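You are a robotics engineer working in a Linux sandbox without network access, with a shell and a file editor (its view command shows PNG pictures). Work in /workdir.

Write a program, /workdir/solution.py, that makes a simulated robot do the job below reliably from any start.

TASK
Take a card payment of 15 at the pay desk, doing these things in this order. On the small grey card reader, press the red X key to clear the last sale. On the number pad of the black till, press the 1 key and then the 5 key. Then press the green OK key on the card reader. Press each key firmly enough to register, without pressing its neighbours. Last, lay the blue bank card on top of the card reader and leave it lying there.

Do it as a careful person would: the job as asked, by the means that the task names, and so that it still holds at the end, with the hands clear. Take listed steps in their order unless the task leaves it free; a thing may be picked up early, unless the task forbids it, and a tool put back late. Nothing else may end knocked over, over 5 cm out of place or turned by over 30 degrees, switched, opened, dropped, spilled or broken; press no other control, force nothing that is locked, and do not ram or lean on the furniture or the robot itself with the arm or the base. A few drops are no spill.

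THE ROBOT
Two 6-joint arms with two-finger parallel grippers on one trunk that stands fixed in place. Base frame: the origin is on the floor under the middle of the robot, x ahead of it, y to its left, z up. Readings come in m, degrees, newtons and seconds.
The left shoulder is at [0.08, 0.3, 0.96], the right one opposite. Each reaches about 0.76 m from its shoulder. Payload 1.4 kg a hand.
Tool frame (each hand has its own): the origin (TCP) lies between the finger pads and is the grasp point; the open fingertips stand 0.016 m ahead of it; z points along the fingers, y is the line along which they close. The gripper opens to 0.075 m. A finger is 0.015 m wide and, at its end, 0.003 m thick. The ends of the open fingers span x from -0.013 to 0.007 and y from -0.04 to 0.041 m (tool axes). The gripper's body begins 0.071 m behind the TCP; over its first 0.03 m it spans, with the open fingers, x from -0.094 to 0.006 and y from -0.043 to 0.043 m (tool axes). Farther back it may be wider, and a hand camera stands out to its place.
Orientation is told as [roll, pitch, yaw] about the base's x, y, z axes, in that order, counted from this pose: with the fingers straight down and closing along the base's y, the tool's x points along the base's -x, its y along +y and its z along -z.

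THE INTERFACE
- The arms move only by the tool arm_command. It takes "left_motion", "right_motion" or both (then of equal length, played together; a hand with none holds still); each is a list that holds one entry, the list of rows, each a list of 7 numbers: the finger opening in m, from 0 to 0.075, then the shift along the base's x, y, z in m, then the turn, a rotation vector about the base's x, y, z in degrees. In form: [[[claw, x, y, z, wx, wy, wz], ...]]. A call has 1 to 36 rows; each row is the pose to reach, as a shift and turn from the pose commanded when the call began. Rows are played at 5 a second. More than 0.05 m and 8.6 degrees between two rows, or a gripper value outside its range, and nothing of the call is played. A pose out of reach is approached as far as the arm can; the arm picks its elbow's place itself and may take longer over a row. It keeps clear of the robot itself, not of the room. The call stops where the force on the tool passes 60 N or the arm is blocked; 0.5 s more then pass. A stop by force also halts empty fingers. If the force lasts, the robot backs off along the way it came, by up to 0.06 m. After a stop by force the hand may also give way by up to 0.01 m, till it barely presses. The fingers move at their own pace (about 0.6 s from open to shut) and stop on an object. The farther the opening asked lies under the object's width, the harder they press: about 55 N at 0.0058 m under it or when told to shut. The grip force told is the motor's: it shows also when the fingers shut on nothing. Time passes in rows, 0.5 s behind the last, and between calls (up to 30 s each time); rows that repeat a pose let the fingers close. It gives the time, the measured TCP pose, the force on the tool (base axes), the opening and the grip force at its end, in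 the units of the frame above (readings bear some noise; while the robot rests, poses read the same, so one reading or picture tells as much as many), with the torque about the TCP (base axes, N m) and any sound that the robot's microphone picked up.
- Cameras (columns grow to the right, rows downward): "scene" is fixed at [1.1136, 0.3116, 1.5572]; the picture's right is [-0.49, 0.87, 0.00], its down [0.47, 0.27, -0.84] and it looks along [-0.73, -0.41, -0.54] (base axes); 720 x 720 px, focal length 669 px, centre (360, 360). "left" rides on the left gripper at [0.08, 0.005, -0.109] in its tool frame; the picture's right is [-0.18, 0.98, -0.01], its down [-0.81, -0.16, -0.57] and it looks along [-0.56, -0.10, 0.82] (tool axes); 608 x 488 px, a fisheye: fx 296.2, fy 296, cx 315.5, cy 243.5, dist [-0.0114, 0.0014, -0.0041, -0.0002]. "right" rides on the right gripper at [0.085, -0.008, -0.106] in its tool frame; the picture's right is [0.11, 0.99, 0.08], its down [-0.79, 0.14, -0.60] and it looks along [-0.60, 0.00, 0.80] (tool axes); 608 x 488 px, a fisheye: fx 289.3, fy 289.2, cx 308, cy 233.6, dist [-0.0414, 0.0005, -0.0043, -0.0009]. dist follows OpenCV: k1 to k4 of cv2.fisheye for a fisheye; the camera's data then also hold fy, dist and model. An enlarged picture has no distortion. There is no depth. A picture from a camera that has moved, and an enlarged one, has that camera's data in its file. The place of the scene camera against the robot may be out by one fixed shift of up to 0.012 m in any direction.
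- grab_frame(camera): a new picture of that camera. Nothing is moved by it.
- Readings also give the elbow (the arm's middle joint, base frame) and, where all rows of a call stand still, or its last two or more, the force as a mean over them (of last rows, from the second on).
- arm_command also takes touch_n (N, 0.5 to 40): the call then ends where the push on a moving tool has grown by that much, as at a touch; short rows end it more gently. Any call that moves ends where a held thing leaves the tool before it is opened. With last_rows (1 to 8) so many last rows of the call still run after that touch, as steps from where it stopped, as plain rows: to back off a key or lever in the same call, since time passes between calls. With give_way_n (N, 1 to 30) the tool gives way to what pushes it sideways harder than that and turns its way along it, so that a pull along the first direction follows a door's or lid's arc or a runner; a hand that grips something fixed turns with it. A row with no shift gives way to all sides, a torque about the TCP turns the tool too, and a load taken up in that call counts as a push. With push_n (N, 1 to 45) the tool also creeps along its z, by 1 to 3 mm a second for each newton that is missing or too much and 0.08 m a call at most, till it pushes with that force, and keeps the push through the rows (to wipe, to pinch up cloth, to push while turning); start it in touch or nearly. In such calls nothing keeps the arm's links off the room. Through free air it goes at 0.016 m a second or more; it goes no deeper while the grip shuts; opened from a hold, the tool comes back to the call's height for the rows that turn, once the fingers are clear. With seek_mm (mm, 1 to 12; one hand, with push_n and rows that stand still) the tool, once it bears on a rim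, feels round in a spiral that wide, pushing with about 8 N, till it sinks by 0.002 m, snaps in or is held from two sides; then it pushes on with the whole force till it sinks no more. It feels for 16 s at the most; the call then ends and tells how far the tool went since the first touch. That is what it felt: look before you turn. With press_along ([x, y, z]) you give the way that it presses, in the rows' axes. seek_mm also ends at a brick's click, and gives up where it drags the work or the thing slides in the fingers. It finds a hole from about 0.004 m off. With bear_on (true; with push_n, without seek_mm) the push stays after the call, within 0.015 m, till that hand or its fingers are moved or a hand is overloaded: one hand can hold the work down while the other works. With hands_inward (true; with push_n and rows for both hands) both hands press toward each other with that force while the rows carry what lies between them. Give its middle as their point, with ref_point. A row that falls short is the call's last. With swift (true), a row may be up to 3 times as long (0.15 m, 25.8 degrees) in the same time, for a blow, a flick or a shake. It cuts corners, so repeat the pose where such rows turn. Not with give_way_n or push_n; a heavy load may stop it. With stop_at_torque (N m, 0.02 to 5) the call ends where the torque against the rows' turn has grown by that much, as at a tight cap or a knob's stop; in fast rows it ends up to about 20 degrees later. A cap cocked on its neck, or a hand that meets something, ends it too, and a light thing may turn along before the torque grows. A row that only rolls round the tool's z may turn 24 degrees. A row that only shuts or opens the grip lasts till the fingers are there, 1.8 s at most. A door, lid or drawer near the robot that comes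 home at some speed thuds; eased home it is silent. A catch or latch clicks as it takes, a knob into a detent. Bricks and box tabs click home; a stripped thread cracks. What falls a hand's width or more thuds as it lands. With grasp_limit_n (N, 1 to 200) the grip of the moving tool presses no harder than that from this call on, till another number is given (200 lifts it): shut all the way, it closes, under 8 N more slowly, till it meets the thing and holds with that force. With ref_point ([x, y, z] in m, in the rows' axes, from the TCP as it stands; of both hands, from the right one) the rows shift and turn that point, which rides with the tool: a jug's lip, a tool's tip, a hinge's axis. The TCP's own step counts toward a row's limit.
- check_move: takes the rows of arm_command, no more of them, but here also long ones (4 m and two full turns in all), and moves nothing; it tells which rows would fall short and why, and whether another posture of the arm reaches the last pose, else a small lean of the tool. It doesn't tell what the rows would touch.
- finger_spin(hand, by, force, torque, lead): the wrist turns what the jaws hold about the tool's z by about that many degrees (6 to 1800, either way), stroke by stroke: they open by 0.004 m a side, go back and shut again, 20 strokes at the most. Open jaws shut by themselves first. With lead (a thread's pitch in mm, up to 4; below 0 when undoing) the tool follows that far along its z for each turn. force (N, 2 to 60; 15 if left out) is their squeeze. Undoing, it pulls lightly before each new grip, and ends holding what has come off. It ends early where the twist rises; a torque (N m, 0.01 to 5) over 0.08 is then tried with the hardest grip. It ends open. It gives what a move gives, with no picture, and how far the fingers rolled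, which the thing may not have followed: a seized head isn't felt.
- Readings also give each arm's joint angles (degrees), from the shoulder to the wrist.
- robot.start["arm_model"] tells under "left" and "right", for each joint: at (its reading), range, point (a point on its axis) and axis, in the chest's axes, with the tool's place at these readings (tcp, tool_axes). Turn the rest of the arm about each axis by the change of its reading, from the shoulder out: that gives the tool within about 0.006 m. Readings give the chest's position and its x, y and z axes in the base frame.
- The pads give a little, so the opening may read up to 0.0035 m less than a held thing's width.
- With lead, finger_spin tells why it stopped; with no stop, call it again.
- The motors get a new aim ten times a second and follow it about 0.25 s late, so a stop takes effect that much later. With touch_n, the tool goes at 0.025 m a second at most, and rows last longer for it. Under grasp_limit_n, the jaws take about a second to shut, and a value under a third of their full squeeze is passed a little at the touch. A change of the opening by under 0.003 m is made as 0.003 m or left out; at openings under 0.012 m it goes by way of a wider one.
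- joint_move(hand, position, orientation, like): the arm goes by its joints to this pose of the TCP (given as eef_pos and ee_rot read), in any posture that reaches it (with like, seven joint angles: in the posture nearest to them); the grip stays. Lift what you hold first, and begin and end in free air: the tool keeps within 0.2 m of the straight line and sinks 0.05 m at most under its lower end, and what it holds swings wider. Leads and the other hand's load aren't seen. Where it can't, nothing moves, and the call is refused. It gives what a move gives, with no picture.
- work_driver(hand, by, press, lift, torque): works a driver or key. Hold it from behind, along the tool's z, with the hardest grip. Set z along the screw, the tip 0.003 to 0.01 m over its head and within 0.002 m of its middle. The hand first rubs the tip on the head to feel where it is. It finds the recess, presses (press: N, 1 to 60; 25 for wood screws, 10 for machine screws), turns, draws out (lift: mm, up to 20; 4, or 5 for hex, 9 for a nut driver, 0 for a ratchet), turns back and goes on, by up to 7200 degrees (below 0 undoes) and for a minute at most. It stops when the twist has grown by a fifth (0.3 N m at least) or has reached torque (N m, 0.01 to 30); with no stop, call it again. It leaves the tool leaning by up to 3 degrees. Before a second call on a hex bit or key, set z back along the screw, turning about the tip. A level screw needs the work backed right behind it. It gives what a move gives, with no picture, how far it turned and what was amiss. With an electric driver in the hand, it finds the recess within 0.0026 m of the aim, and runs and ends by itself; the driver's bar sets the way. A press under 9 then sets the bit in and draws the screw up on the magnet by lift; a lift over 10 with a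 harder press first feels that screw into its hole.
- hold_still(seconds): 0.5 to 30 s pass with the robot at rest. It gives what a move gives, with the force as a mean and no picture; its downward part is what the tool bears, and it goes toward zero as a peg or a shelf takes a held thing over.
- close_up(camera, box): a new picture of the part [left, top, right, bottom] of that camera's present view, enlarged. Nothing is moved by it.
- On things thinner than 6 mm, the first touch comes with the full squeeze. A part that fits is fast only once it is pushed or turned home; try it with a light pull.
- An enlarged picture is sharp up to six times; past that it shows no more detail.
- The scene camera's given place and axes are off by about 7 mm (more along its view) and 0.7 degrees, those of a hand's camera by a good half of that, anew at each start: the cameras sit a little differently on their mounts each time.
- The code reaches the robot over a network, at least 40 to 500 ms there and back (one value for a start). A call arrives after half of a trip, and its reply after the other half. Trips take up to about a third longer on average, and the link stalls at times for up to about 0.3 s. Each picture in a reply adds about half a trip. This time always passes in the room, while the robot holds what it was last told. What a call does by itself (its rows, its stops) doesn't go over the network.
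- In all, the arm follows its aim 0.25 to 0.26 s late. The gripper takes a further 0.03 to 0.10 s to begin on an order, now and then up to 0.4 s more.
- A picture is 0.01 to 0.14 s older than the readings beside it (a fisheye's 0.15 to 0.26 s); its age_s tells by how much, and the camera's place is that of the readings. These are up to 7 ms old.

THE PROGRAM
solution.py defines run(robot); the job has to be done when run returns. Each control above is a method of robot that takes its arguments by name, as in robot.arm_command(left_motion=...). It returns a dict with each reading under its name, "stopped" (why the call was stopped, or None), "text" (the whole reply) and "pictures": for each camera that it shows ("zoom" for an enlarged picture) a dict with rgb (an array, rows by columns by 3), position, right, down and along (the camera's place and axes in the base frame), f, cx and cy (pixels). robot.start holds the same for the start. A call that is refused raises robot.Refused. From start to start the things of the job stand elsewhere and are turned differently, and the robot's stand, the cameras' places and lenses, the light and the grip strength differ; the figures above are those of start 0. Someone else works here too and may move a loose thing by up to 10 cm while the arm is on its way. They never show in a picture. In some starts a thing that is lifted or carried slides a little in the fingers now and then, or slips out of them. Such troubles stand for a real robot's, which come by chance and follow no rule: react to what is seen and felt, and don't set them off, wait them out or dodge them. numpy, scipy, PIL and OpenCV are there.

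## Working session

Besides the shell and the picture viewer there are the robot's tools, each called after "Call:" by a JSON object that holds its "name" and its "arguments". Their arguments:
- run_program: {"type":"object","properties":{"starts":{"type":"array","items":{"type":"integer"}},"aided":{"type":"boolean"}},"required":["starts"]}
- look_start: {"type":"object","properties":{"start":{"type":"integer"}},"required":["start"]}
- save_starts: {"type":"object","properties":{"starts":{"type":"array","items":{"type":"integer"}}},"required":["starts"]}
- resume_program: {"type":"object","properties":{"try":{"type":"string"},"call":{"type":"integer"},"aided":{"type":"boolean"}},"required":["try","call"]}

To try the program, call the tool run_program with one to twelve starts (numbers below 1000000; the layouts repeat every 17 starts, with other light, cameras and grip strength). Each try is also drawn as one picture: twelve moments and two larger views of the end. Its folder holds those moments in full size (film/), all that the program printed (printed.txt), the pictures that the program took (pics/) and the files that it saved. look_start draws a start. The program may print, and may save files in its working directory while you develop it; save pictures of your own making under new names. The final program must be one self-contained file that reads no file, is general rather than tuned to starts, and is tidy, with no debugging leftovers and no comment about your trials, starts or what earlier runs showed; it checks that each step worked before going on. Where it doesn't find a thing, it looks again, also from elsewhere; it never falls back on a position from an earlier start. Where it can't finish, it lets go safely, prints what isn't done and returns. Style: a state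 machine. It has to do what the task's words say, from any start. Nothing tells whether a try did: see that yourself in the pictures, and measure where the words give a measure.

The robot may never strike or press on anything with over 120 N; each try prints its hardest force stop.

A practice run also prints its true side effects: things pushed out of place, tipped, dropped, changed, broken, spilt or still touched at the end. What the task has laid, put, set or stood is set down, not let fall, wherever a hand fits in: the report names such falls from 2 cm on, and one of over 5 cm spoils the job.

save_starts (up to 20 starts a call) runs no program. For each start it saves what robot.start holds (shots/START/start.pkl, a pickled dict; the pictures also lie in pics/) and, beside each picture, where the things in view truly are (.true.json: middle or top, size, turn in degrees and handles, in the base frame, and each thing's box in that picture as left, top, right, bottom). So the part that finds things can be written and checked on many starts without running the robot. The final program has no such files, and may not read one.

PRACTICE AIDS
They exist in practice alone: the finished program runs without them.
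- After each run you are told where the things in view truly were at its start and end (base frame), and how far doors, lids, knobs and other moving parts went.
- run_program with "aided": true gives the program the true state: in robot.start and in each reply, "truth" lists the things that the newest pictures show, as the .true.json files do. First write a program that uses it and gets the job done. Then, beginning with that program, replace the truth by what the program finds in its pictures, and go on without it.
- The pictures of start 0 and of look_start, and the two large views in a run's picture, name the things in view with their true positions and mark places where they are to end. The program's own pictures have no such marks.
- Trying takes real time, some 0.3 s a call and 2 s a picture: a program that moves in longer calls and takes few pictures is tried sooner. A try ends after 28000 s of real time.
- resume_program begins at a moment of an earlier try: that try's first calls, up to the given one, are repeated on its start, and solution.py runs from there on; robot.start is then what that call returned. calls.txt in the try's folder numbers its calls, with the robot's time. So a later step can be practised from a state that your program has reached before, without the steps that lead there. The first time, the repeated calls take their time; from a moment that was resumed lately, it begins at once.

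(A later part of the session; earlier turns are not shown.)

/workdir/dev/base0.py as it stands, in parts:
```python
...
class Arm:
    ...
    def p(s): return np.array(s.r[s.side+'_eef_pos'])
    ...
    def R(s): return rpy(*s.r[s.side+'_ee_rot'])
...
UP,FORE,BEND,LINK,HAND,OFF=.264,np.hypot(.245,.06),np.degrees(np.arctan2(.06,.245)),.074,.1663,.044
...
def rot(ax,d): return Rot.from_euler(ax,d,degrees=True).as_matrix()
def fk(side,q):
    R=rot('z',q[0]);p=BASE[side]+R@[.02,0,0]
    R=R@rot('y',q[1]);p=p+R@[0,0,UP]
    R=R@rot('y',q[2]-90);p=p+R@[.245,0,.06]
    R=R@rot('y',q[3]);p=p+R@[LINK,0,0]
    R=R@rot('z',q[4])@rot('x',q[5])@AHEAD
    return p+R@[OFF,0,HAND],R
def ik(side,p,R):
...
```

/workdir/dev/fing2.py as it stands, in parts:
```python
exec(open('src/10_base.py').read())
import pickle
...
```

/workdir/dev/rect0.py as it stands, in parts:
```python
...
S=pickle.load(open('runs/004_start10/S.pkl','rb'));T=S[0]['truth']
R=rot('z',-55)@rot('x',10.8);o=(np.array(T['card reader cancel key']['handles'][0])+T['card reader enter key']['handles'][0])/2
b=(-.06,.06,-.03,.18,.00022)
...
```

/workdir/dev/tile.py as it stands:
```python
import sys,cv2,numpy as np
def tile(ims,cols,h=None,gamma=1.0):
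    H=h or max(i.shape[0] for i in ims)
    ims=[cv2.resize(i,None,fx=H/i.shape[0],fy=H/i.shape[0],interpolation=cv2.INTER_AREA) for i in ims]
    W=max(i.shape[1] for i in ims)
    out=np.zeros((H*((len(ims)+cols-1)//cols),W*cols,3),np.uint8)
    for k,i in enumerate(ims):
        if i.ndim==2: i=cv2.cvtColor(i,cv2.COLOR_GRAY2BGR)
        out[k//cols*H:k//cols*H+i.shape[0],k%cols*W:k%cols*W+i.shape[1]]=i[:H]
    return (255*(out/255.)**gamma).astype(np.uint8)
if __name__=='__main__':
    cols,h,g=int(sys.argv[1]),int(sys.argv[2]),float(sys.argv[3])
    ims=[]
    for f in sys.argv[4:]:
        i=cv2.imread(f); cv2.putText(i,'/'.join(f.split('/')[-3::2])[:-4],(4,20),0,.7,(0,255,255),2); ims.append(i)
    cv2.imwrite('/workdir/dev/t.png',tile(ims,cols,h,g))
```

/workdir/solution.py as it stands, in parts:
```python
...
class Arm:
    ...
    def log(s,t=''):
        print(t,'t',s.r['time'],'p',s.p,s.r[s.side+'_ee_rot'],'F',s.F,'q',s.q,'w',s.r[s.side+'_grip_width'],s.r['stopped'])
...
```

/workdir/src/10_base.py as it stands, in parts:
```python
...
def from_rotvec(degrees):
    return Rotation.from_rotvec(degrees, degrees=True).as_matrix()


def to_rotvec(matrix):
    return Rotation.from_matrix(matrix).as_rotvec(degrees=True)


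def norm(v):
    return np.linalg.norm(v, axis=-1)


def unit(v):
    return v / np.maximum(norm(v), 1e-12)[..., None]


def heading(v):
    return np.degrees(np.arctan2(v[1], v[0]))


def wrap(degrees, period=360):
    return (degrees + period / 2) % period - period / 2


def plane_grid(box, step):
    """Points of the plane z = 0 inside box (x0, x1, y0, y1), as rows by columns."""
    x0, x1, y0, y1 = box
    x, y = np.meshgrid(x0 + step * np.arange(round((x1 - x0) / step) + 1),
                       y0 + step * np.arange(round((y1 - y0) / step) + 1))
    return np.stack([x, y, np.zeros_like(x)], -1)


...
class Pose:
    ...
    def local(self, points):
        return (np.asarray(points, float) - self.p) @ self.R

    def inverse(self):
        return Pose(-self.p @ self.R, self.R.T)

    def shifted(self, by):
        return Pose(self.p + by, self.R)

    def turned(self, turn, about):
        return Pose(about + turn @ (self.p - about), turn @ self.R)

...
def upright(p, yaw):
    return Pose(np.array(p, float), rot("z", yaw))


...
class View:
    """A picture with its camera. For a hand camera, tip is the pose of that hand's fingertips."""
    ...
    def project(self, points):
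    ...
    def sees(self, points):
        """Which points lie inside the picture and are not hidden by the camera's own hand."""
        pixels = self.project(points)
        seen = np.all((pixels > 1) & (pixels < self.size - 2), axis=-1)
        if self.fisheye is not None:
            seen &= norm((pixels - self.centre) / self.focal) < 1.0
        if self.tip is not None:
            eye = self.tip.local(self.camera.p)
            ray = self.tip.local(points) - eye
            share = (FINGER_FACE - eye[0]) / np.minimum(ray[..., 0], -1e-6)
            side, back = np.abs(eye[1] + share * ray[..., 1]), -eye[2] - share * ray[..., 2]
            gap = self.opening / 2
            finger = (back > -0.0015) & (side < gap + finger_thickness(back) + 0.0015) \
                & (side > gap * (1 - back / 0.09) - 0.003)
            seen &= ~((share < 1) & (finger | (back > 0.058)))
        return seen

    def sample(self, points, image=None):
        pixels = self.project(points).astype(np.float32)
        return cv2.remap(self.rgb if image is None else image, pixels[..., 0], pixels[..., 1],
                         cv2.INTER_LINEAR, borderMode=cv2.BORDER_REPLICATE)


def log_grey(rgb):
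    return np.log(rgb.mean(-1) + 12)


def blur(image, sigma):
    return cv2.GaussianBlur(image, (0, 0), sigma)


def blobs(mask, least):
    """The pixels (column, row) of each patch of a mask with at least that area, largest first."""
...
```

View /workdir/dev/t.png

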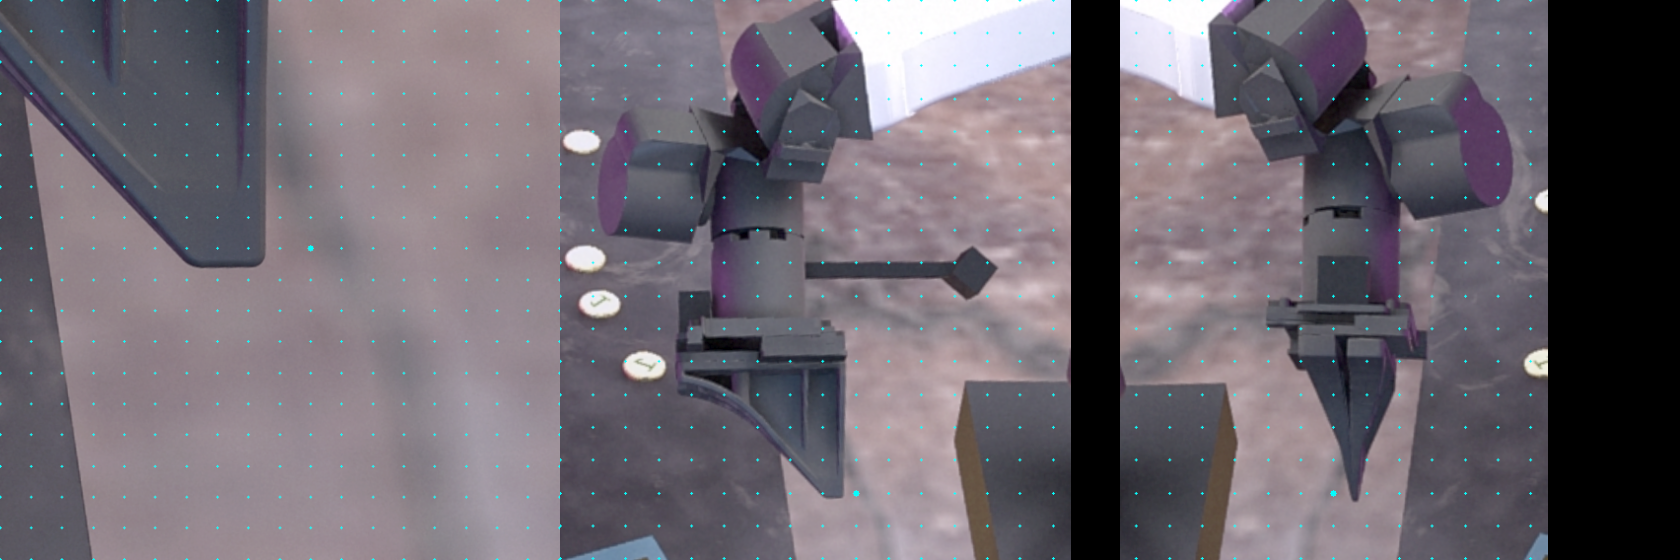

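```bash
cd /workdir; cat > src/20_fingers.py <<'E'
# ---------------------------------------------------------------- the fingers
# A hand's pose is that of its tip frame: tool axes, origin in the middle of the fingers' ends.

TIP_AHEAD = 0.016
FINGER_FACE = 0.0065
CORNER = np.array([0.0052, 0.0, 0.0])


def finger_thickness(back):
    return np.interp(back, [0.0, 0.027, 0.07], [0.0019, 0.0065, 0.025])


def finger_outline(opening):
    """Points on the outline of the fingertips as their camera sees it, and the outward directions."""
    back = np.linspace(0.003, 0.021, 10)
    points, outward = [], []
    for side in (-1, 1):
        points += [[FINGER_FACE, side * (opening / 2 + finger_thickness(b)), -b] for b in back]
        outward += [[0, side, 0]] * len(back)
        points += [[FINGER_FACE, side * (opening / 2 + y), -0.001] for y in (0.0003, 0.0007, 0.0011)]
        outward += [[0, 0, 1.7]] * 3
    return np.array(points), np.array(outward)


def camera_shift(views):
    """How far a hand's camera sits from its given place (tool axes), and how clearly its fingers show."""
    ray = unit(-views[0].tip.local(views[0].camera.p))
    across = unit(np.cross(ray, [0, 1, 0]))
    axes = np.array([np.cross(across, ray), across, ray])
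    greys = [blur(log_grey(view.rgb), 1.0) for view in views]
    shift, clarity = np.zeros(3), 0.0
    for spans, counts, gap in (((0.012, 0.012, 0.021), (49, 35, 29), 0.0006),
                               ((0.0008, 0.0012, 0.003), (13, 17, 17), 0.0003)):
        shifts = shift + np.array(list(product(*map(np.linspace, np.negative(spans), spans, counts)))) @ axes
        parts = []
        for view, grey in zip(views, greys):
            points, outward = finger_outline(view.opening)
            step = np.concatenate([view.sample(view.tip(points + gap * outward - some[:, None]), grey)
                                   - view.sample(view.tip(points - gap * outward - some[:, None]), grey)
                                   for some in np.array_split(shifts, 4)])
            parts.append([np.tanh(step[:, part] / 0.6).mean(1)
                          for part in (outward[:, 1] < 0, outward[:, 1] > 0, outward[:, 2] > 0)])
        parts = np.mean(parts, 0)
        best = parts.sum(0).argmax()
        shift, clarity = shifts[best], parts[:, best].min()
    return shift, clarity


E
cat > src/30_keypads.py <<'E'
# ---------------------------------------------------------------- keypads

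@dataclass
class Device:
    """A thing with a keypad. Its own frame stands upright on the counter, y pointing up the keypad."""
    name: str
    pad: Pose           # plane of the key tops
    keys: dict          # label: (column, row)
    pitch: float
    key_size: float
    red: str
    green: str
    light_keys: bool
    panels: list        # (x0, x1, y0, y1, brightness) round the keys; the first spans them all
    solids: list        # (x0, x1, y0, y1, height at y0, height at y1)

    def key(self, label):
        return np.array([*self.keys[label], 0]) * self.pitch

    def drawing(self, step):
        """Brightness and redness of the keypad as seen square on."""
        x, y, _ = np.moveaxis(plane_grid(self.panels[0][:4], step), -1, 0)

        def cover(x0, x1, y0, y1):
            return (np.clip(np.minimum(x - x0, x1 - x) / step + 0.5, 0, 1)
                    * np.clip(np.minimum(y - y0, y1 - y) / step + 0.5, 0, 1))[..., None]

        layers = [(panel[:4], (panel[4], 0)) for panel in self.panels]
        for label in self.keys:
            middle = np.repeat(self.key(label)[:2], 2)
            hue = (label == self.red) - (label == self.green)
            layers.append((middle + np.array([-1, 1, -1, 1]) * 0.5 * self.key_size,
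                           (0.55 if hue else float(self.light_keys), hue)))
            layers.append((middle + np.array([-0.15, 0.15, -0.25, 0.25]) * self.key_size,
                           (0.55 if self.light_keys else 0.9, 0.6 * hue)))
        image = np.zeros((*x.shape, 2)) + layers[0][1]
        for box, value in layers:
            image += cover(*box) * (value - image)
        return image.astype(np.float32)


def key_grid(rows, first_column):
    return {label: (first_column + column, row)
            for row, line in enumerate(rows) for column, label in enumerate(line.split()) if label != "."}


READER = Device(
    name="card reader", pad=Pose(np.array([0, -0.074, 0.0261]), rot("x", 10.8)),
    keys=key_grid(["X 0 OK", "7 8 9", "4 5 6", "1 2 3"], -1),
    pitch=0.0165, key_size=0.0135, red="X", green="OK", light_keys=False,
    panels=[(-0.036, 0.036, -0.009, 0.114, 1.0), (-0.031, 0.031, 0.061, 0.103, -0.2),
            (-0.021, 0.021, 0.074, 0.087, 0.8)],
    solids=[(-0.04, 0.04, -0.085, 0.03, 0.024, 0.044), (-0.04, 0.04, 0.03, 0.085, 0.051, 0.053)])

TILL = Device(
    name="till", pad=Pose(np.array([0, 0, 0.155]), rot("x", 17.7)),
    keys=key_grid(["0 00 C . g h CASH", "1 2 3 . e f SUB", "4 5 6 . c d CARD", "7 8 9 . a b VOID"], -1),
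    pitch=0.024, key_size=0.02, red="VOID", green="CASH", light_keys=True,
    panels=[(-0.054, 0.144, -0.027, 0.09, 0.0)],
    solids=[(-0.19, 0.19, -0.15, 0.15, 0.107, 0.203), (-0.19, 0.19, 0.15, 0.28, 0.24, 0.24),
            (-0.08, 0.08, -0.175, -0.15, 0.07, 0.07)])


def redness(rgb):
    """Above zero where a colour is red, below zero where it is green."""
    r, g, b = np.moveaxis(rgb, -1, 0)
    return (np.maximum(r - np.maximum(g, b), 0) - 1.5 * np.maximum(g - np.maximum(r, 0.9 * b), 0)) \
        / (rgb.max(-1) + 25)


def masked_correlation(image, seen, template):
    """Normalised correlation at each place of the template, over the seen pixels only, and their share."""
    def total(a, b):
        return cv2.matchTemplate(a.astype(np.float32), b.astype(np.float32), cv2.TM_CCORR)

    ones = np.ones_like(template)
    image = (image - image.mean()) * seen
    count = np.maximum(total(seen, ones), 1)
    mean_i, mean_t = total(image, ones) / count, total(seen, template) / count
    var_i = total(image ** 2, ones) / count - mean_i ** 2
    var_t = total(seen, template ** 2) / count - mean_t ** 2
    covariance = total(image, template) / count - mean_i * mean_t
    return covariance / np.sqrt(np.maximum(var_i, 2e-4) * np.maximum(var_t, 4e-3)), count / ones.size


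def match_keypad(view, device, guess, reach, yaws=(0,), heights=(0,)):
    """The best fit of the keypad's drawing within reach of a guessed pose: (score, pose)."""
    step = device.pitch / 12
    x0, x1, y0, y1 = device.panels[0][:4]
    grid = plane_grid((x0 - reach, x1 + reach, y0 - reach, y1 + reach), step)
    drawing = blur(device.drawing(step), 0.9)
    pattern = drawing[..., 0] - blur(drawing[..., 0], 7)
    best = (0.0, guess)
    for yaw, height in product(yaws, heights):
        body = guess.turned(rot("z", yaw), guess(device.pad.p))
        ray = body(device.pad.p) - view.camera.p
        body = body.shifted(ray * height / ray[2])
        pad = body @ device.pad
        seen = view.sees(pad(grid)).astype(np.float32)
        patch = blur(view.sample(pad(grid)), 0.9)
        grey = log_grey(patch)
        grey -= blur(grey * seen, 7) / (blur(seen, 7) + 1e-3)
        shape, share = masked_correlation(grey, seen, pattern)
        colour, _ = masked_correlation(redness(patch), seen, drawing[..., 1])
        score = (0.65 * shape + 0.35 * colour) * np.minimum(share / 0.4, 1)
        row, column = np.unravel_index(score.argmax(), score.shape)
        if score[row, column] > best[0]:
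            best = (score[row, column], body.shifted(pad.R @ [column * step - reach, row * step - reach, 0]))
    return best


def key_glyphs(view, device, pad):
    """Labels of the keys whose lettering shows, and the pixel of each lettering's middle."""
    step = device.pitch / 60
    half = 0.55 * device.pitch
    grid = plane_grid((-half, half, -half, half), step)
    inner = np.abs(grid).max(-1) < 0.4 * device.key_size
    stroke = cv2.getStructuringElement(cv2.MORPH_ELLIPSE, (13, 13))
    labels, pixels = [], []
    for label in device.keys:
        points = pad(grid + device.key(label))
        if len(label) > 2 or not view.sees(points[inner]).all():
            continue
        grey = blur(view.sample(points).min(-1), 0.8)
        ink = cv2.morphologyEx(grey, cv2.MORPH_BLACKHAT if device.light_keys else cv2.MORPH_TOPHAT, stroke)
        strength = np.percentile(ink[inner], 97)
        parts = [grid[b[:, 1], b[:, 0]] for b in blobs(ink > max(0.5 * strength, 6), 25)]
        parts = [p for p in parts if np.abs(p.mean(0)).max() < 0.33 * device.key_size
                 and np.ptp(p, axis=0).max() < 0.85 * device.key_size]
        if parts:
            low, high = np.vstack(parts).min(0), np.vstack(parts).max(0)
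            if 0.28 < (high - low)[1] / device.key_size < 0.75:
                labels.append(label)
                pixels.append(view.project(pad((low + high) / 2 + device.key(label))))
    return labels, np.array(pixels)


def fit_pose(view, guess, points, pixels, noise, tilt_doubt):
    """Pose near the guess that puts these points on these pixels, and how far each is off in metres."""
    middle = guess(points.mean(0))
    rays = view.rays(pixels)
    distance = norm(middle - view.camera.p)

    def pose(x):
        return guess.turned(from_rotvec(x[3:]), middle).shifted(x[:3])

    def misses(x):
        return (unit(pose(x)(points) - view.camera.p) - rays) * distance

    def residuals(x):
        return np.r_[misses(x).ravel() / noise, x[:3] / 0.05, x[3:5] / tilt_doubt, x[5] / 30]

    x = least_squares(residuals, np.zeros(6), loss="soft_l1", x_scale=[0.001] * 3 + [1] * 3).x
    return pose(x), norm(misses(x))


def refine_keypad(view, device, guess):
    """The device's exact pose from the lettering of its keys, or None."""
    body = guess
    for _ in range(3):
        labels, pixels = key_glyphs(view, device, body @ device.pad)
        if len(labels) < 6:
            return None
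        points = device.pad([device.key(label) for label in labels])
        body, misses = fit_pose(view, guess, points, pixels, 0.00012, 4.0)
    good = misses < 0.035 * device.pitch
    return body if good.sum() >= max(6, 0.7 * len(good)) else None


def keypad_guesses(view, device, height):
    """Poses at which a red and a green patch of the picture would be the device's red and green key."""
    hue = redness(blur(view.rgb, 0.8))
    model = device.pad([device.key(device.red), device.key(device.green)])
    spots = []
    for sign, key in zip((1, -1), model):
        found = []
        for level in (0.1, 0.25):
            mask = cv2.morphologyEx((sign * hue > level).astype(np.uint8), cv2.MORPH_CLOSE, np.ones((3, 3)))
            for blob in blobs(mask, 4):
                points = view.hit(blob, UP * (height + key[2]))
                middle = points.mean(0)
                if (0.3 < norm(np.ptp(points, axis=0)) / device.key_size < 3.5 and within_reach(middle)
                        and all(norm(middle - other) > 0.004 for other in found)):
                    found.append(middle)
        spots.append(found)
    for red, green in product(*spots):
        if 0.7 < norm(green - red) / norm(model[1] - model[0]) < 1.4:
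            body = upright(np.zeros(3), heading(green - red) - heading(model[1] - model[0]))
            yield body.shifted((red + green) / 2 - body(model.mean(0)))


def within_reach(point):
    return 0.2 < point[0] < 0.95 and -0.7 < point[1] < 0.85


def find_keypad(view, device, height, expected=None):
    """Rough pose of the device in a picture: near where it is expected, else by its coloured keys."""
    fits = [(0.0, None)]
    if expected is not None:
        fits.append(match_keypad(view, device, expected, 0.045, (-5, 0, 5), (-0.012, 0, 0.012)))
    if fits[-1][0] < 0.6:
        fits += [match_keypad(view, device, guess, 0.01, (-12, -6, 0, 6, 12))
                 for guess in keypad_guesses(view, device, height)]
    score, body = max(fits, key=lambda fit: fit[0])
    if score > 0.25:
        depth = 0.04 * (view.camera.p[2] - body(device.pad.p)[2])
        score, body = match_keypad(view, device, body, 0.008, (-3, -1.5, 0, 1.5, 3),
                                   (0,) if view.tip is None else depth * np.arange(-2, 3))
    DEBUG['score'] = score
    return body if score > 0.42 else None


E
cat > dev/lib.py <<'E'
import glob,pickle,json,sys,time
sys.path.insert(0,'/workdir/dev')
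DEBUG={}
for _f in sorted(glob.glob('/workdir/src/[1-9]*.py')): exec(compile(open(_f).read(),_f,'exec'))
from tile import tile
np.set_printoptions(precision=1,suppress=True,linewidth=190)
def true_start(i):
    T={};others=[]
    for c in ['scene','left','right']:
        for o in json.load(open(f'/workdir/shots/{i}/pics/000_{c}.true.json'))['things']:
            T[o['name']]=o
            if 'size' in o and o['centre'][2]>.85 and o['name'] not in('bank card','card reader'): others.append(o)
    T['others']=others
    return T
def true_reader(T): r=T['card reader'];return upright(np.array(r['centre'])-[0,0,.0265],r['yaw'])
def true_card(T): r=T['bank card'];return upright(r['centre'],r['yaw'])
def true_till(T):
    a=np.array(T['till one key']['handles'][0]);m=TILL.pad([TILL.key('1'),TILL.key('CASH')])
    if 'till cash key' in T: yaw=heading(np.array(T['till cash key']['handles'][0])-a)-heading(m[1]-m[0])
    else: yaw=heading(T['till one key']['axis'])-90
    b=upright([0,0,0],yaw);return b.shifted(a-b(m[0]))
def hand_view(s,shift=np.zeros(3)):
    v=View(s['pic']);v.tip=Pose(s['p']+s['R'][:,2]*.016,s['R']);v.opening=s['w'];v.camera=v.camera.shifted(s['R']@shift);return v
E
cat > dev/t1.py <<'E'
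exec(open('dev/lib.py').read())
out=[]
for n in(0,6,7,12,14,16):
    S=pickle.load(open(f'runs/005_start{n}/S.pkl','rb'));sh={};T=true_start(n)
    for k,side in((0,'left'),(3,'right')):
        a=camera_shift([hand_view(S[k])]);b=camera_shift([hand_view(S[k+1])]);sh[side]=a[0]
        print(n,side,a[0]*1e3,round(a[1],2),(b[0]-a[0])*1e3,round(b[1],2))
    for s in S[6:]:
        v=hand_view(s,sh[s['side']]);dev,tr=(READER,true_reader(T)) if s['side']=='left' else (TILL,true_till(T))
        t0=time.time();g=find_keypad(v,dev,.9,None if 'look' in s['tag'] else tr.shifted([.01,-.01,.005]))
        b=refine_keypad(v,dev,g) if g is not None else None
        msg=''
        if b is not None:
            real=tr@b.inverse()@v.tip;msg=f"dp {(real.p-v.tip.p)*1e3} drot {to_rotvec(real.R@v.tip.R.T)} tool {to_rotvec(v.tip.R.T@real.R)}"
            out.append((n,s['side'],s['tag'],s['p'],s['R'],real.p,real.R))
        print('   ',s['tag'],round(DEBUG['score'],2),round(time.time()-t0,1),msg)
pickle.dump(out,open('dev/err.pkl','wb'))
E
python3 dev/t1.py
```

```text
0 left [-7.7  6.3  6.4] 0.84 [-0.9 -0.2  1.7] 0.83
0 right [ 0.7 -1.7  0.2] 0.43 [-3.3  1.2  5.4] 0.17
    look 0.65 0.3 
    lookz 0.42 0.3 
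    cancel 0.79 0.3 dp [ -1.3   8.6 -11.5] drot [ 3.4  3.9 -0. ] tool [-5.  -1.   0.6]
    cancel 0.67 0.4 dp [ -1.3   8.8 -11.7] drot [ 3.3  3.8 -0.1] tool [-4.9 -1.   0.7]
    enter 0.73 0.3 dp [ 2.1 11.5 -9.2] drot [ 2.9  3.4 -0.2] tool [4.4 0.5 0.5]
    enter 0.66 0.3 
    tlook 0.85 0.4 
    tlookz 0.87 0.3 dp [-6.7  1.4  1.5] drot [1.7 0.2 0.4] tool [-1.5 -0.   0.9]
    tlookz 0.88 0.3 dp [-6.9  3.1  2.8] drot [ 2.  -0.5  1.5] tool [0.1 2.5 0.6]
    five 0.92 0.3 dp [-4.8  1.1  3.4] drot [ 2.  -0.3  1.3] tool [0.2 2.3 0.8]
    five 0.61 0.3 dp [-4.7 -1.2  3.4] drot [ 1.9 -0.2  1. ] tool [0.3 1.9 0.8]
6 left [-2.4 -4.5  1.3] 0.45 [-1.1  0.2  2. ] 0.49
6 right [ 3.  -4.6  2.2] 0.12 [-5.1 -0.7  4.3] 0.14
    look 0.75 0.3 
    lookz 0.73 0.3 
    cancel 0.72 0.4 dp [1.  1.6 2.3] drot [-0.7  0.7  2.9] tool [-0.6  0.2 -3. ]
    cancel 0.7 0.4 dp [0.7 0.9 1.9] drot [-0.3  0.4  2.9] tool [-0.3  0.1 -2.9]
    enter 0.78 0.4 dp [-4.7  5.4  0.5] drot [-0.6 -0.3  3.5] tool [-0.5  0.  -3.5]
    enter 0.73 0.4 dp [-3.3  4.6  1. ] drot [ 0.  -1.3  3.8] tool [-1.2  0.5 -3.8]
    tlook 0.16 0.2 
    tlookz 0.0 0.0 
    tlookz 0.51 0.3 dp [ -2.8 -14.6  -4.9] drot [ 1.1 -6.   2.3] tool [-5.6  3.3 -0.7]
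    five 0.91 0.4 dp [-9.8  0.2 14.3] drot [-0.2 -3.   0.8] tool [-2.9  0.9 -0.8]
    five 0.6 0.4 dp [-9.9  0.4 14.7] drot [-0.4 -2.9  0.6] tool [-2.8  0.7 -0.8]
7 left [5.5 0.2 0.2] 0.66 [-1.4  0.   2.2] 0.65
7 right [ 3.4 -3.3 -7.5] 0.82 [-0.8  0.   0.8] 0.47
    look 0.48 0.3 
    lookz 0.0 0.0 
    cancel 0.78 0.4 dp [-10.   -4.1 -14.2] drot [-0.7  6.5 -2. ] tool [-6.4  1.5  1.5]
    cancel 0.75 0.4 dp [ -9.2  -4.5 -13.8] drot [-1.   6.2 -2. ] tool [-6.2  1.7  1.4]
    enter 0.65 0.3 
    enter 0.62 0.4 
    tlook 0.86 0.7 dp [-6.9 -1.4 -2.1] drot [ 0.9  2.  -1.4] tool [0.2 1.8 1.8]
    tlookz 0.86 0.5 dp [-5.5 -3.1 -4.6] drot [ 0.9  1.7 -1.3] tool [0.1 1.6 1.7]
    tlookz 0.89 1.1 dp [-3.3 -1.  -4.2] drot [ 1.2  1.1 -0.7] tool [1.2 0.  1.2]
    five 0.61 0.7 dp [-0.8  0.4 -4.2] drot [ 1.9  1.6 -0.9] tool [1.8 0.1 1.8]
    five 0.58 1.2 dp [-0.8  0.7 -4.7] drot [ 1.8  1.7 -1. ] tool [ 1.9 -0.1  1.9]
12 left [-0.1  0.8  2.7] 0.17 [-0.3 -0.6  0.7] 0.64
12 right [-2.   0.8  3.1] 0.01 [-1.3  0.7  2.3] 0.01
    look 0.76 0.3 
    lookz 0.76 0.3 
    cancel 0.66 0.4 dp [-5.5 -1.7  2.3] drot [-0.7  0.7 -2.5] tool [-0.6  2.1  1.6]
    cancel 0.65 0.3 dp [-5.4 -2.   1.3] drot [-0.5  0.6 -2.4] tool [-0.5  1.8  1.6]
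    enter 0.75 0.4 dp [-1.3  4.3  0.3] drot [-0.3  0.1 -1.7] tool [ 0.  -1.1  1.3]
    enter 0.73 0.3 dp [-1.4  4.2 -0.7] drot [-0.4 -1.5 -1.2] tool [-1.5 -0.6  1. ]
    tlook 0.73 0.5 
    tlookz 0.76 0.5 dp [-4.5 -0.7 10.8] drot [ 0.9 -1.3  0.1] tool [-0.6 -1.4  0.4]
    tlookz 0.84 0.7 
    five 0.91 0.4 dp [-5.5 -2.4  8.9] drot [ 0.8 -1.7  0.3] tool [-1.6  1.   0.4]
    five 0.59 0.4 dp [-5.2 -2.6  8.7] drot [ 0.8 -1.5  0.2] tool [-1.4  0.8  0.5]
14 left [ 2.5 -4.7  2.3] 0.75 [-1.4  0.   2.3] 0.81
14 right [-3.5  2.8  5.7] 0.66 [-1.3  0.1  1.8] 0.64
    look 0.58 0.6 
    lookz 0.59 0.8 
    cancel 0.59 0.6 dp [-3.7  2.8 -4.4] drot [ 1.8  0.9 -2.3] tool [-1.4  0.1  2.7]
    cancel 0.52 0.5 
    enter 0.72 0.3 dp [-0.7  3.3 -3.4] drot [ 3.2  0.3 -1.8] tool [1.9 1.  3. ]
    enter 0.71 0.3 dp [-0.3  2.  -3.6] drot [ 3.1  0.7 -2.1] tool [2.2 0.6 3.1]
    tlook 0.81 0.8 dp [-3.6 -2.  -4.8] drot [-0.8  1.8 -1.9] tool [1.7 1.9 1. ]
    tlookz 0.81 1.6 dp [-2.4 -1.7 -5.2] drot [-0.9  1.9 -2.1] tool [1.9 2.  1.1]
    tlookz 0.89 0.6 dp [ 0.6 -0.2 -8.1] drot [-0.4  1.5 -1.7] tool [ 1.1 -1.8  0.6]
    five 0.78 0.4 dp [ 2.   3.8 -7.3] drot [ 0.2  2.1 -1.8] tool [ 1.9 -1.7  1.2]
    five 0.56 0.4 dp [ 2.   4.5 -7.9] drot [ 0.3  2.3 -1.9] tool [ 2.1 -1.9  1.3]
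16 left [-4.4  2.5  3. ] 0.6 [0.2 0.7 0.2] 0.03
16 right [ 2.6 -4.1 -7.6] 0.1 [-3.8  2.4  6.4] 0.01
    look 0.75 0.4 dp [-7.8  0.2  1.4] drot [ 1.7 -0.5  1.4] tool [-2.2  0.  -0.3]
    lookz 0.73 0.4 dp [-4.6  4.8 -1.6] drot [ 0.9 -0.6  0.9] tool [-1.4 -0.3 -0.3]
    cancel 0.74 0.4 dp [-2.3  0.4  0.9] drot [-0.4 -0.1  0.2] tool [ 0.   0.4 -0.3]
    cancel 0.7 0.4 dp [-1.  -1.4  1.2] drot [0.3 0.1 0.2] tool [-0.  -0.3 -0.2]
    enter 0.79 0.4 dp [-1.1  3.   2.6] drot [ 1.2 -0.2  0.8] tool [-0.1  1.3 -0.6]
    enter 0.74 0.4 dp [-0.4  3.   3. ] drot [0.8 0.  0.5] tool [ 0.1  0.8 -0.4]
    tlook 0.0 0.0 
    tlookz 0.0 0.0 
    tlookz 0.43 0.3 
    five 0.51 0.8 dp [ 10.6   0.7 -20.6] drot [-6.2  1.1  1.2] tool [ 2.9 -2.  -5.4]
    five 0.47 0.4 dp [ 10.7   0.5 -20.9] drot [-6.9  0.7  0.8] tool [ 2.7 -2.7 -5.9]
```

```bash
cd /workdir; cat > dev/show.py <<'E'
exec(open('dev/lib.py').read())
ims=[]
for n,i in((6,13),(16,13),(16,15),(12,14),(7,10),(14,9),(12,3),(16,3)):
    S=pickle.load(open(f'runs/005_start{n}/S.pkl','rb'))
    ims+=[S[i]['pic']['rgb'][:,:,::-1]]
cv2.imwrite('dev/t.png',tile(ims,4,400,.8))
E
python3 dev/show.py
```

```text
(no output)
```

View /workdir/dev/t.png

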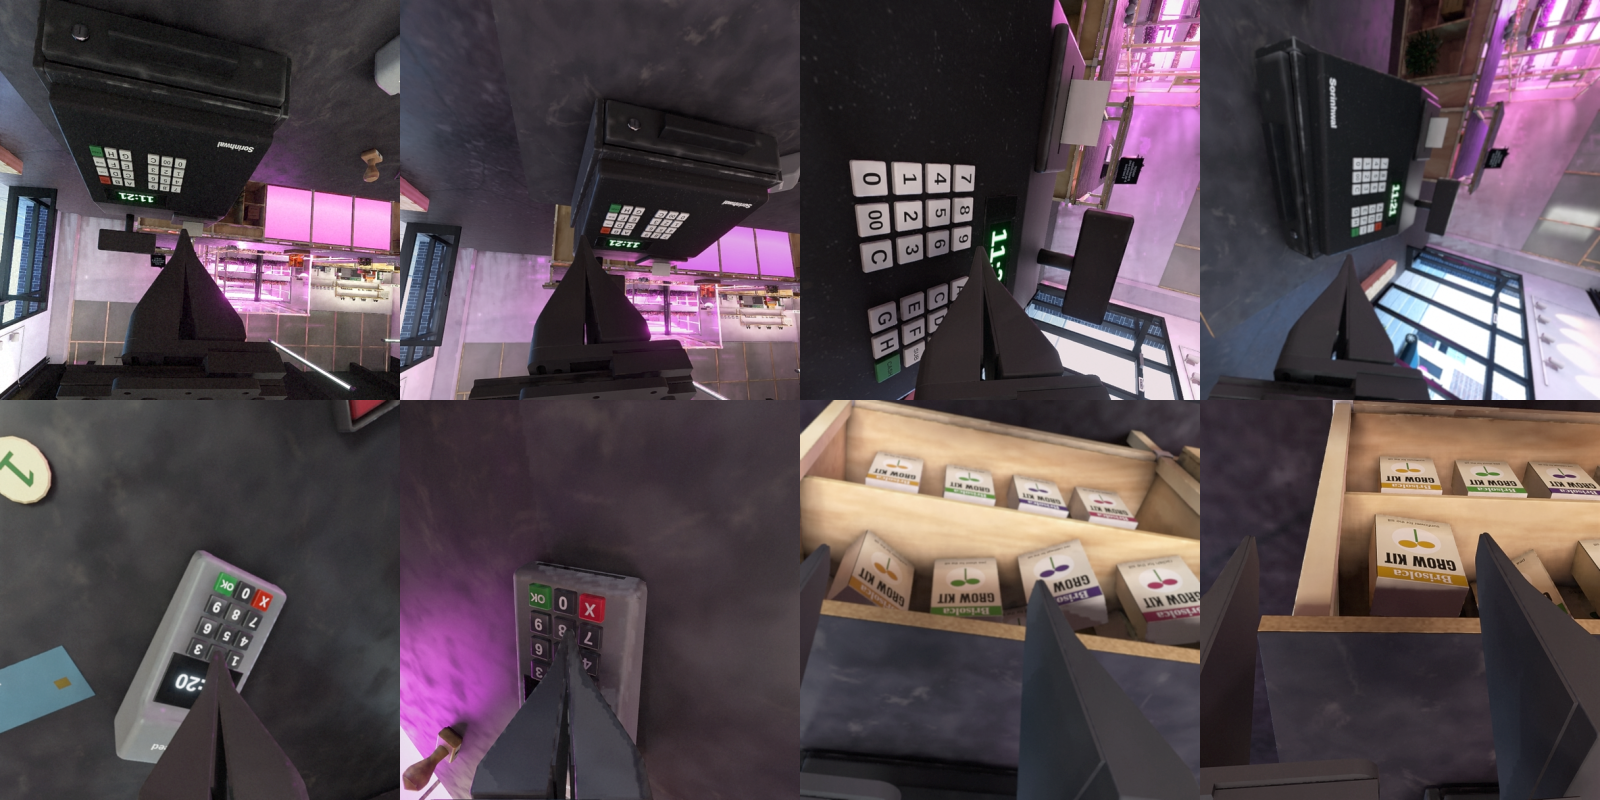

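```bash
cd /workdir; python3 - <<'E'
import re
p='src/20_fingers.py';s=open(p).read()
s=s.replace("[0.0019, 0.0065, 0.025]","[0.0029, 0.0075, 0.026]").replace("(0.0003, 0.0007, 0.0011)","(0.0012, 0.0016, 0.002)")
open(p,'w').write(s)
p='src/10_base.py';s=open(p).read()
s=s.replace("finger_thickness(back) + 0.0015)","finger_thickness(back) + 0.0003)").replace("(back > -0.0015)","(back > -0.0005)")
open(p,'w').write(s)
p='src/30_keypads.py';s=open(p).read()
s=s.replace("def key_glyphs(view, device, pad):","def key_glyphs(view, device, pad, slack):").replace("< 0.33 * device.key_size","< slack * device.key_size")
s=s.replace("""    for _ in range(3):
        labels, pixels = key_glyphs(view, device, body @ device.pad)
        if len(labels) < 6:""","""    for slack in (0.4, 0.33, 0.33, 0.3):
        labels, pixels = key_glyphs(view, device, body @ device.pad, slack)
        if len(labels) < 4:""")
open(p,'w').write(s)
E
python3 dev/t1.py | grep -v "dp" | grep -v look; cat > dev/t2.py <<'E'
import sys; sys.path.insert(0,'dev')
from base0 import *
np.set_printoptions(precision=1)
D=pickle.load(open('dev/err.pkl','rb'))
for n in(0,6,7,12,14,16):
  for side in('left','right'):
    d=[x for x in D if x[0]==n and x[1]==side and x[2] not in('look','tlook')]
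    def res(o):
        r=[]
        for _,_,_,p,R,tp,tR in d:
            a,b=fk(side,ik(side,p,R)+o);r+=[(a+b[:,2]*.016-tp)*1e3,2*Rot.from_matrix(b@tR.T).as_rotvec(degrees=True)]
        return np.r_[np.concatenate(r),o/2]
    o=least_squares(res,np.zeros(6));f=o.fun[:-6].reshape(-1,6)
    print(n,side,len(d),o.x,'rms mm',np.sqrt((f[:,:3]**2).mean(0)),'deg',np.sqrt((f[:,3:]**2).mean(0))/2)
E
python3 dev/t2.py
```

```text
0 left [-6.   6.5  3.5] 0.83 [ 0.2  0.  -0.3] 0.83
0 right [ 2.7 -1.9 -2.6] 0.41 [-1.6  1.1  2.5] 0.15
    enter 0.63 0.3 
6 left [-0.7 -4.3 -1.2] 0.47 [ 0.4  0.  -0.6] 0.48
6 right [ 1.6 -7.7 -6.1] 0.04 [-0.9  1.7  7.8] 0.17
7 left [ 7.6  0.4 -2.9] 0.64 [0.1 0.1 0.1] 0.63
7 right [  5.3  -3.6 -10.7] 0.81 [ 0.3 -0.1 -1.1] 0.46
    enter 0.61 0.4 
12 left [1.5 1.2 0.2] 0.2 [ 1.5 -0.4 -2.2] 0.63
12 right [ 0.   0.6 -0. ] 0.01 [-11.   -1.9  16.7] 0.24
14 left [ 4.4 -4.5 -0.5] 0.74 [0.1 0.  0.1] 0.79
14 right [-1.8  2.7  3.1] 0.71 [ 0.2  0.1 -0.3] 0.64
    cancel 0.52 0.5 
16 left [-2.5  2.7  0.1] 0.59 [ 1.6  0.8 -2. ] 0.03
16 right [  4.4  -4.2 -10.5] 0.09 [-1.9  2.1  3.2] 0.01
0 left 3 [ 0.7  3.9 -5.5  5.5  0.6  1.2] rms mm [0.7 0.3 0.4] deg [0.5 0.8 0. ]
0 right 4 [-1.1 -0.4  0.2  0.4  2.8  0. ] rms mm [0.9 0.7 0.9] deg [0.3 0.5 0.3]
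6 left 5 [ 0.4 -0.6  1.  -0.4 -0.1 -2.9] rms mm [0.7 1.  0.7] deg [0.2 0.7 0.4]
6 right 4 [ 0.  -1.3  0.8 -1.8  0.5 -0.7] rms mm [1.1 1.2 2.5] deg [0.2 1.1 0.3]
7 left 3 [ 0.2  4.3 -5.9  6.8 -1.2  1.6] rms mm [0.8 0.7 0.7] deg [0.4 1.  0.2]
7 right 4 [-0.2  0.6 -0.1  1.1  0.   1.5] rms mm [1.6 1.6 0.8] deg [0.4 0.4 0.3]
12 left 4 [ 0.6 -0.6  1.1 -0.4 -1.8  1.9] rms mm [0.2 1.9 0.7] deg [0.3 0.7 0.5]
12 right 3 [-0.8 -0.7  0.1 -0.4  1.3 -0.3] rms mm [1.1 0.3 3.4] deg [0.3 0.5 0.2]
14 left 3 [-0.2  1.3 -1.4  1.8  0.9  2.7] rms mm [1.1 0.8 0.8] deg [0.4 0.2 0.2]
14 right 4 [ 0.9  0.7  0.1  0.6 -2.4  1.7] rms mm [1.2 0.8 1.8] deg [0.2 0.7 0.2]
16 left 5 [-0.3 -0.5  1.  -0.5  1.2 -0.5] rms mm [0.9 1.1 0.6] deg [0.7 0.2 0.2]
16 right 2 [ 0.1  4.9 -6.   3.2 -2.2 -5.2] rms mm [1.1 0.4 1.3] deg [0.8 0.9 0.3]
```

```bash
cd /workdir; cat > src/50_arm.py <<'E'
# ---------------------------------------------------------------- arm kinematics
# Joints, in degrees: base yaw, shoulder, elbow, wrist pitch, wrist yaw, roll.

ARM_BASE = {"left": np.array([0.06, 0.3, 0.96]), "right": np.array([0.06, -0.3, 0.96])}
JOINT_AXES = "zyyyzx"
LINKS = np.array([[0.02, 0, 0], [0, 0, 0.264], [0.245, 0, 0.06], [0.074, 0, 0], [0, 0, 0],
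                  [0.1663 + TIP_AHEAD, 0, -0.044]])
JOINT_ZERO = np.array([0, 0, 90, 0, 0, 0])
JOINT_LOW = np.array([-100, -45, 32, -85, -82, -113])
JOINT_HIGH = np.array([100, 105, 160, 85, 82, 113])
POINTING_AHEAD = rot("y", 90)
POINTING_DOWN = rot("y", 180)


def joint_frames(side, joints):
    """The frame at each joint, then the tip frame."""
    frames, p, R = [], ARM_BASE[side], np.eye(3)
    for axis, angle, link in zip(JOINT_AXES, joints - JOINT_ZERO, LINKS):
        R = R @ rot(axis, angle)
        frames.append(Pose(p, R))
        p = p + R @ link
    return frames + [Pose(p, R @ POINTING_AHEAD)]


def forward(side, joints):
    return joint_frames(side, joints)[-1]


def inverse(side, tip):
    """Joints for a tip pose; beyond reach the elbow comes out straight, which reachable() rejects."""
    R = tip.R @ POINTING_AHEAD.T
    wrist = tip.p - R @ LINKS[5] - ARM_BASE[side]
    base = heading(wrist)
    R, wrist = rot("z", -base) @ R, rot("z", -base) @ wrist
    pitch, roll = heading((R[0, 0], -R[2, 0])), heading((R[1, 1], -R[1, 2]))
    yaw = np.degrees(np.arcsin(np.clip(R[1, 0], -1, 1)))
    span = wrist - LINKS[0] - rot("y", pitch) @ LINKS[3]
    upper, fore = norm(LINKS[1]), norm(LINKS[2])
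    bend = np.arccos(np.clip((span @ span - upper ** 2 - fore ** 2) / (2 * upper * fore), -1, 1))
    shoulder = heading(span[::-2]) - heading((upper + fore * np.cos(bend), fore * np.sin(bend)))
    elbow = np.degrees(bend) + heading(LINKS[2][::2])
    return np.array([base, shoulder, elbow, wrap(pitch - shoulder - elbow + 90), yaw, roll])


def reachable(joints, margin=0.0):
    return bool(np.all(joints > JOINT_LOW + margin) and np.all(joints < JOINT_HIGH - margin))


def jacobian(side, joints):
    """Shift of the tip for each radian of each joint, one joint a row."""
    *frames, tip = joint_frames(side, joints)
    return np.array([np.cross(f.R[:, "xyz".index(axis)], tip.p - f.p) for f, axis in zip(frames, JOINT_AXES)])


def attitude(bearing, dip, roll):
    """Tool axes with the fingers toward bearing and dip below level; at roll 0 the camera is beneath them."""
    return rot("z", bearing) @ rot("y", dip) @ rot("x", roll) @ POINTING_AHEAD


E
cat > dev/x1.py <<'E'
DEBUG={}
import pickle
np.set_printoptions(precision=2,suppress=True,linewidth=190)
class H:
    def __init__(s,robot,side):
        s.robot,s.side,s.r,s.claw=robot,side,robot.start,.075;s.aim=s.q;s.shift=np.zeros(3);s.log=[]
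    @property
    def tip(s):
        R=Rotation.from_euler('xyz',s.r[s.side+'_ee_rot'],degrees=True).as_matrix()@POINTING_DOWN
        return Pose(s.r[s.side+'_eef_pos']+R[:,2]*TIP_AHEAD,R)
    @property
    def q(s): return inverse(s.side,s.tip)
    def go(s,q,n=1,hold=0,tag=''):
        n=max(n,int(np.ceil(np.abs(q-s.aim).sum()/7)));a=forward(s.side,s.aim);q0=s.q
        P=[forward(s.side,s.aim+(q-s.aim)*min(i/n,1)) for i in range(1,n+1+hold)];t=[0,0,-TIP_AHEAD]
        s.r=s.robot.arm_command(**{s.side+'_motion':[[[s.claw,*map(float,b(t)-a(t)),*map(float,to_rotvec(b.R@a.R.T))] for b in P]]})
        s.aim=q;s.log.append((tag,q0,q,s.q,s.r.get(s.side+'_mean force',s.r[s.side+'_contact_force']),s.r[s.side+'_torque']))
    def look(s,box):
        v=View(s.robot.close_up(camera=s.side,box=box)['pictures']['zoom']);v.tip=s.tip;v.opening=s.r[s.side+'_grip_width'];v.camera=v.camera.shifted(v.tip.R@s.shift);return v
def run(robot):
    T={o['name']:o for o in robot.start['truth']};r=T['card reader'];body=upright(np.array(r['centre'])-[0,0,.0265],r['yaw'])
    h=H(robot,'left');side='left'
    h.go(inverse(side,Pose(np.r_[h.tip.p[:2],1.0],POINTING_DOWN)))
    h.claw=.06;h.go(inverse(side,Pose(np.array([.22,.36,1.0]),POINTING_DOWN)),hold=2)
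    h.shift,c=camera_shift([h.look([190,130,430,370])]);print(h.shift*1e3,c)
    h.claw=0
    key=body(READER.pad(READER.key('X')));b=heading(key-ARM_BASE[side]);roll=-60
    for dip in range(70,20,-2):
        R=attitude(b+4,dip,roll);q=inverse(side,Pose(key+UP*.04,R))
        if reachable(q) and q[2]>48: break
    print(dip,q);h.go(inverse(side,Pose(key+UP*.06-R[:,2]*.05,R)));h.go(q)
    rng=np.random.default_rng(0)
    for i in range(24):
        h.go(inverse(side,Pose(key+UP*.05+rng.uniform(-1,1,3)*.012,from_rotvec(rng.uniform(-1.5,1.5,3))@R)),n=1+i%3,hold=2,tag='id')
    for z in(.04,.025,.015,.009,.005):
        v=h.look([170,80,450,360]);g=find_keypad(v,READER,.9,body);body=refine_keypad(v,READER,g);pad=body@READER.pad
        print('corner',(pad.local(h.tip(CORNER))-READER.key('X'))*1e3)
        goal=Pose(pad(READER.key('X')+[-.001,-.001,z])-R@CORNER,R)
        h.go(h.aim+inverse(side,goal)-h.q,n=2,hold=1)
    a0=h.aim;d=inverse(side,goal.shifted(-pad.R[:,2]*.007))-inverse(side,goal);J=jacobian(side,h.q);K=np.array([80,80,80,40,10,10.])
    for f in(0,1,2,3,4.5,6,8,10):
        h.go(a0+d+np.degrees(J@(-pad.R[:,2]*f)/K),n=2,hold=3,tag='press')
        txt=[l for l in h.r['text'].split('\n') if not l.startswith(('left','right','chest','time'))]
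        v=h.look([170,80,450,360]);b2=refine_keypad(v,READER,find_keypad(v,READER,.9,body))
        print(f,'read',(pad.local(h.tip(CORNER))-READER.key('X'))*1e3,'seen',None if b2 is None else ((b2@READER.pad).local(h.tip(CORNER))-READER.key('X'))*1e3,'F',pad.R.T@h.r['left_mean force'],[o['now'] for o in h.r['truth'] if 'cancel' in o['name']],txt)
    h.go(a0+inverse(side,goal.shifted(UP*.04))-inverse(side,goal),n=4);print([l for l in h.r['text'].split('\n') if not l.startswith(('left','right','chest','time'))])
    pickle.dump(h.log,open('log.pkl','wb'))
E
cat src/[1235]0*.py dev/x1.py > solution.py
```

```text
(no output)
```

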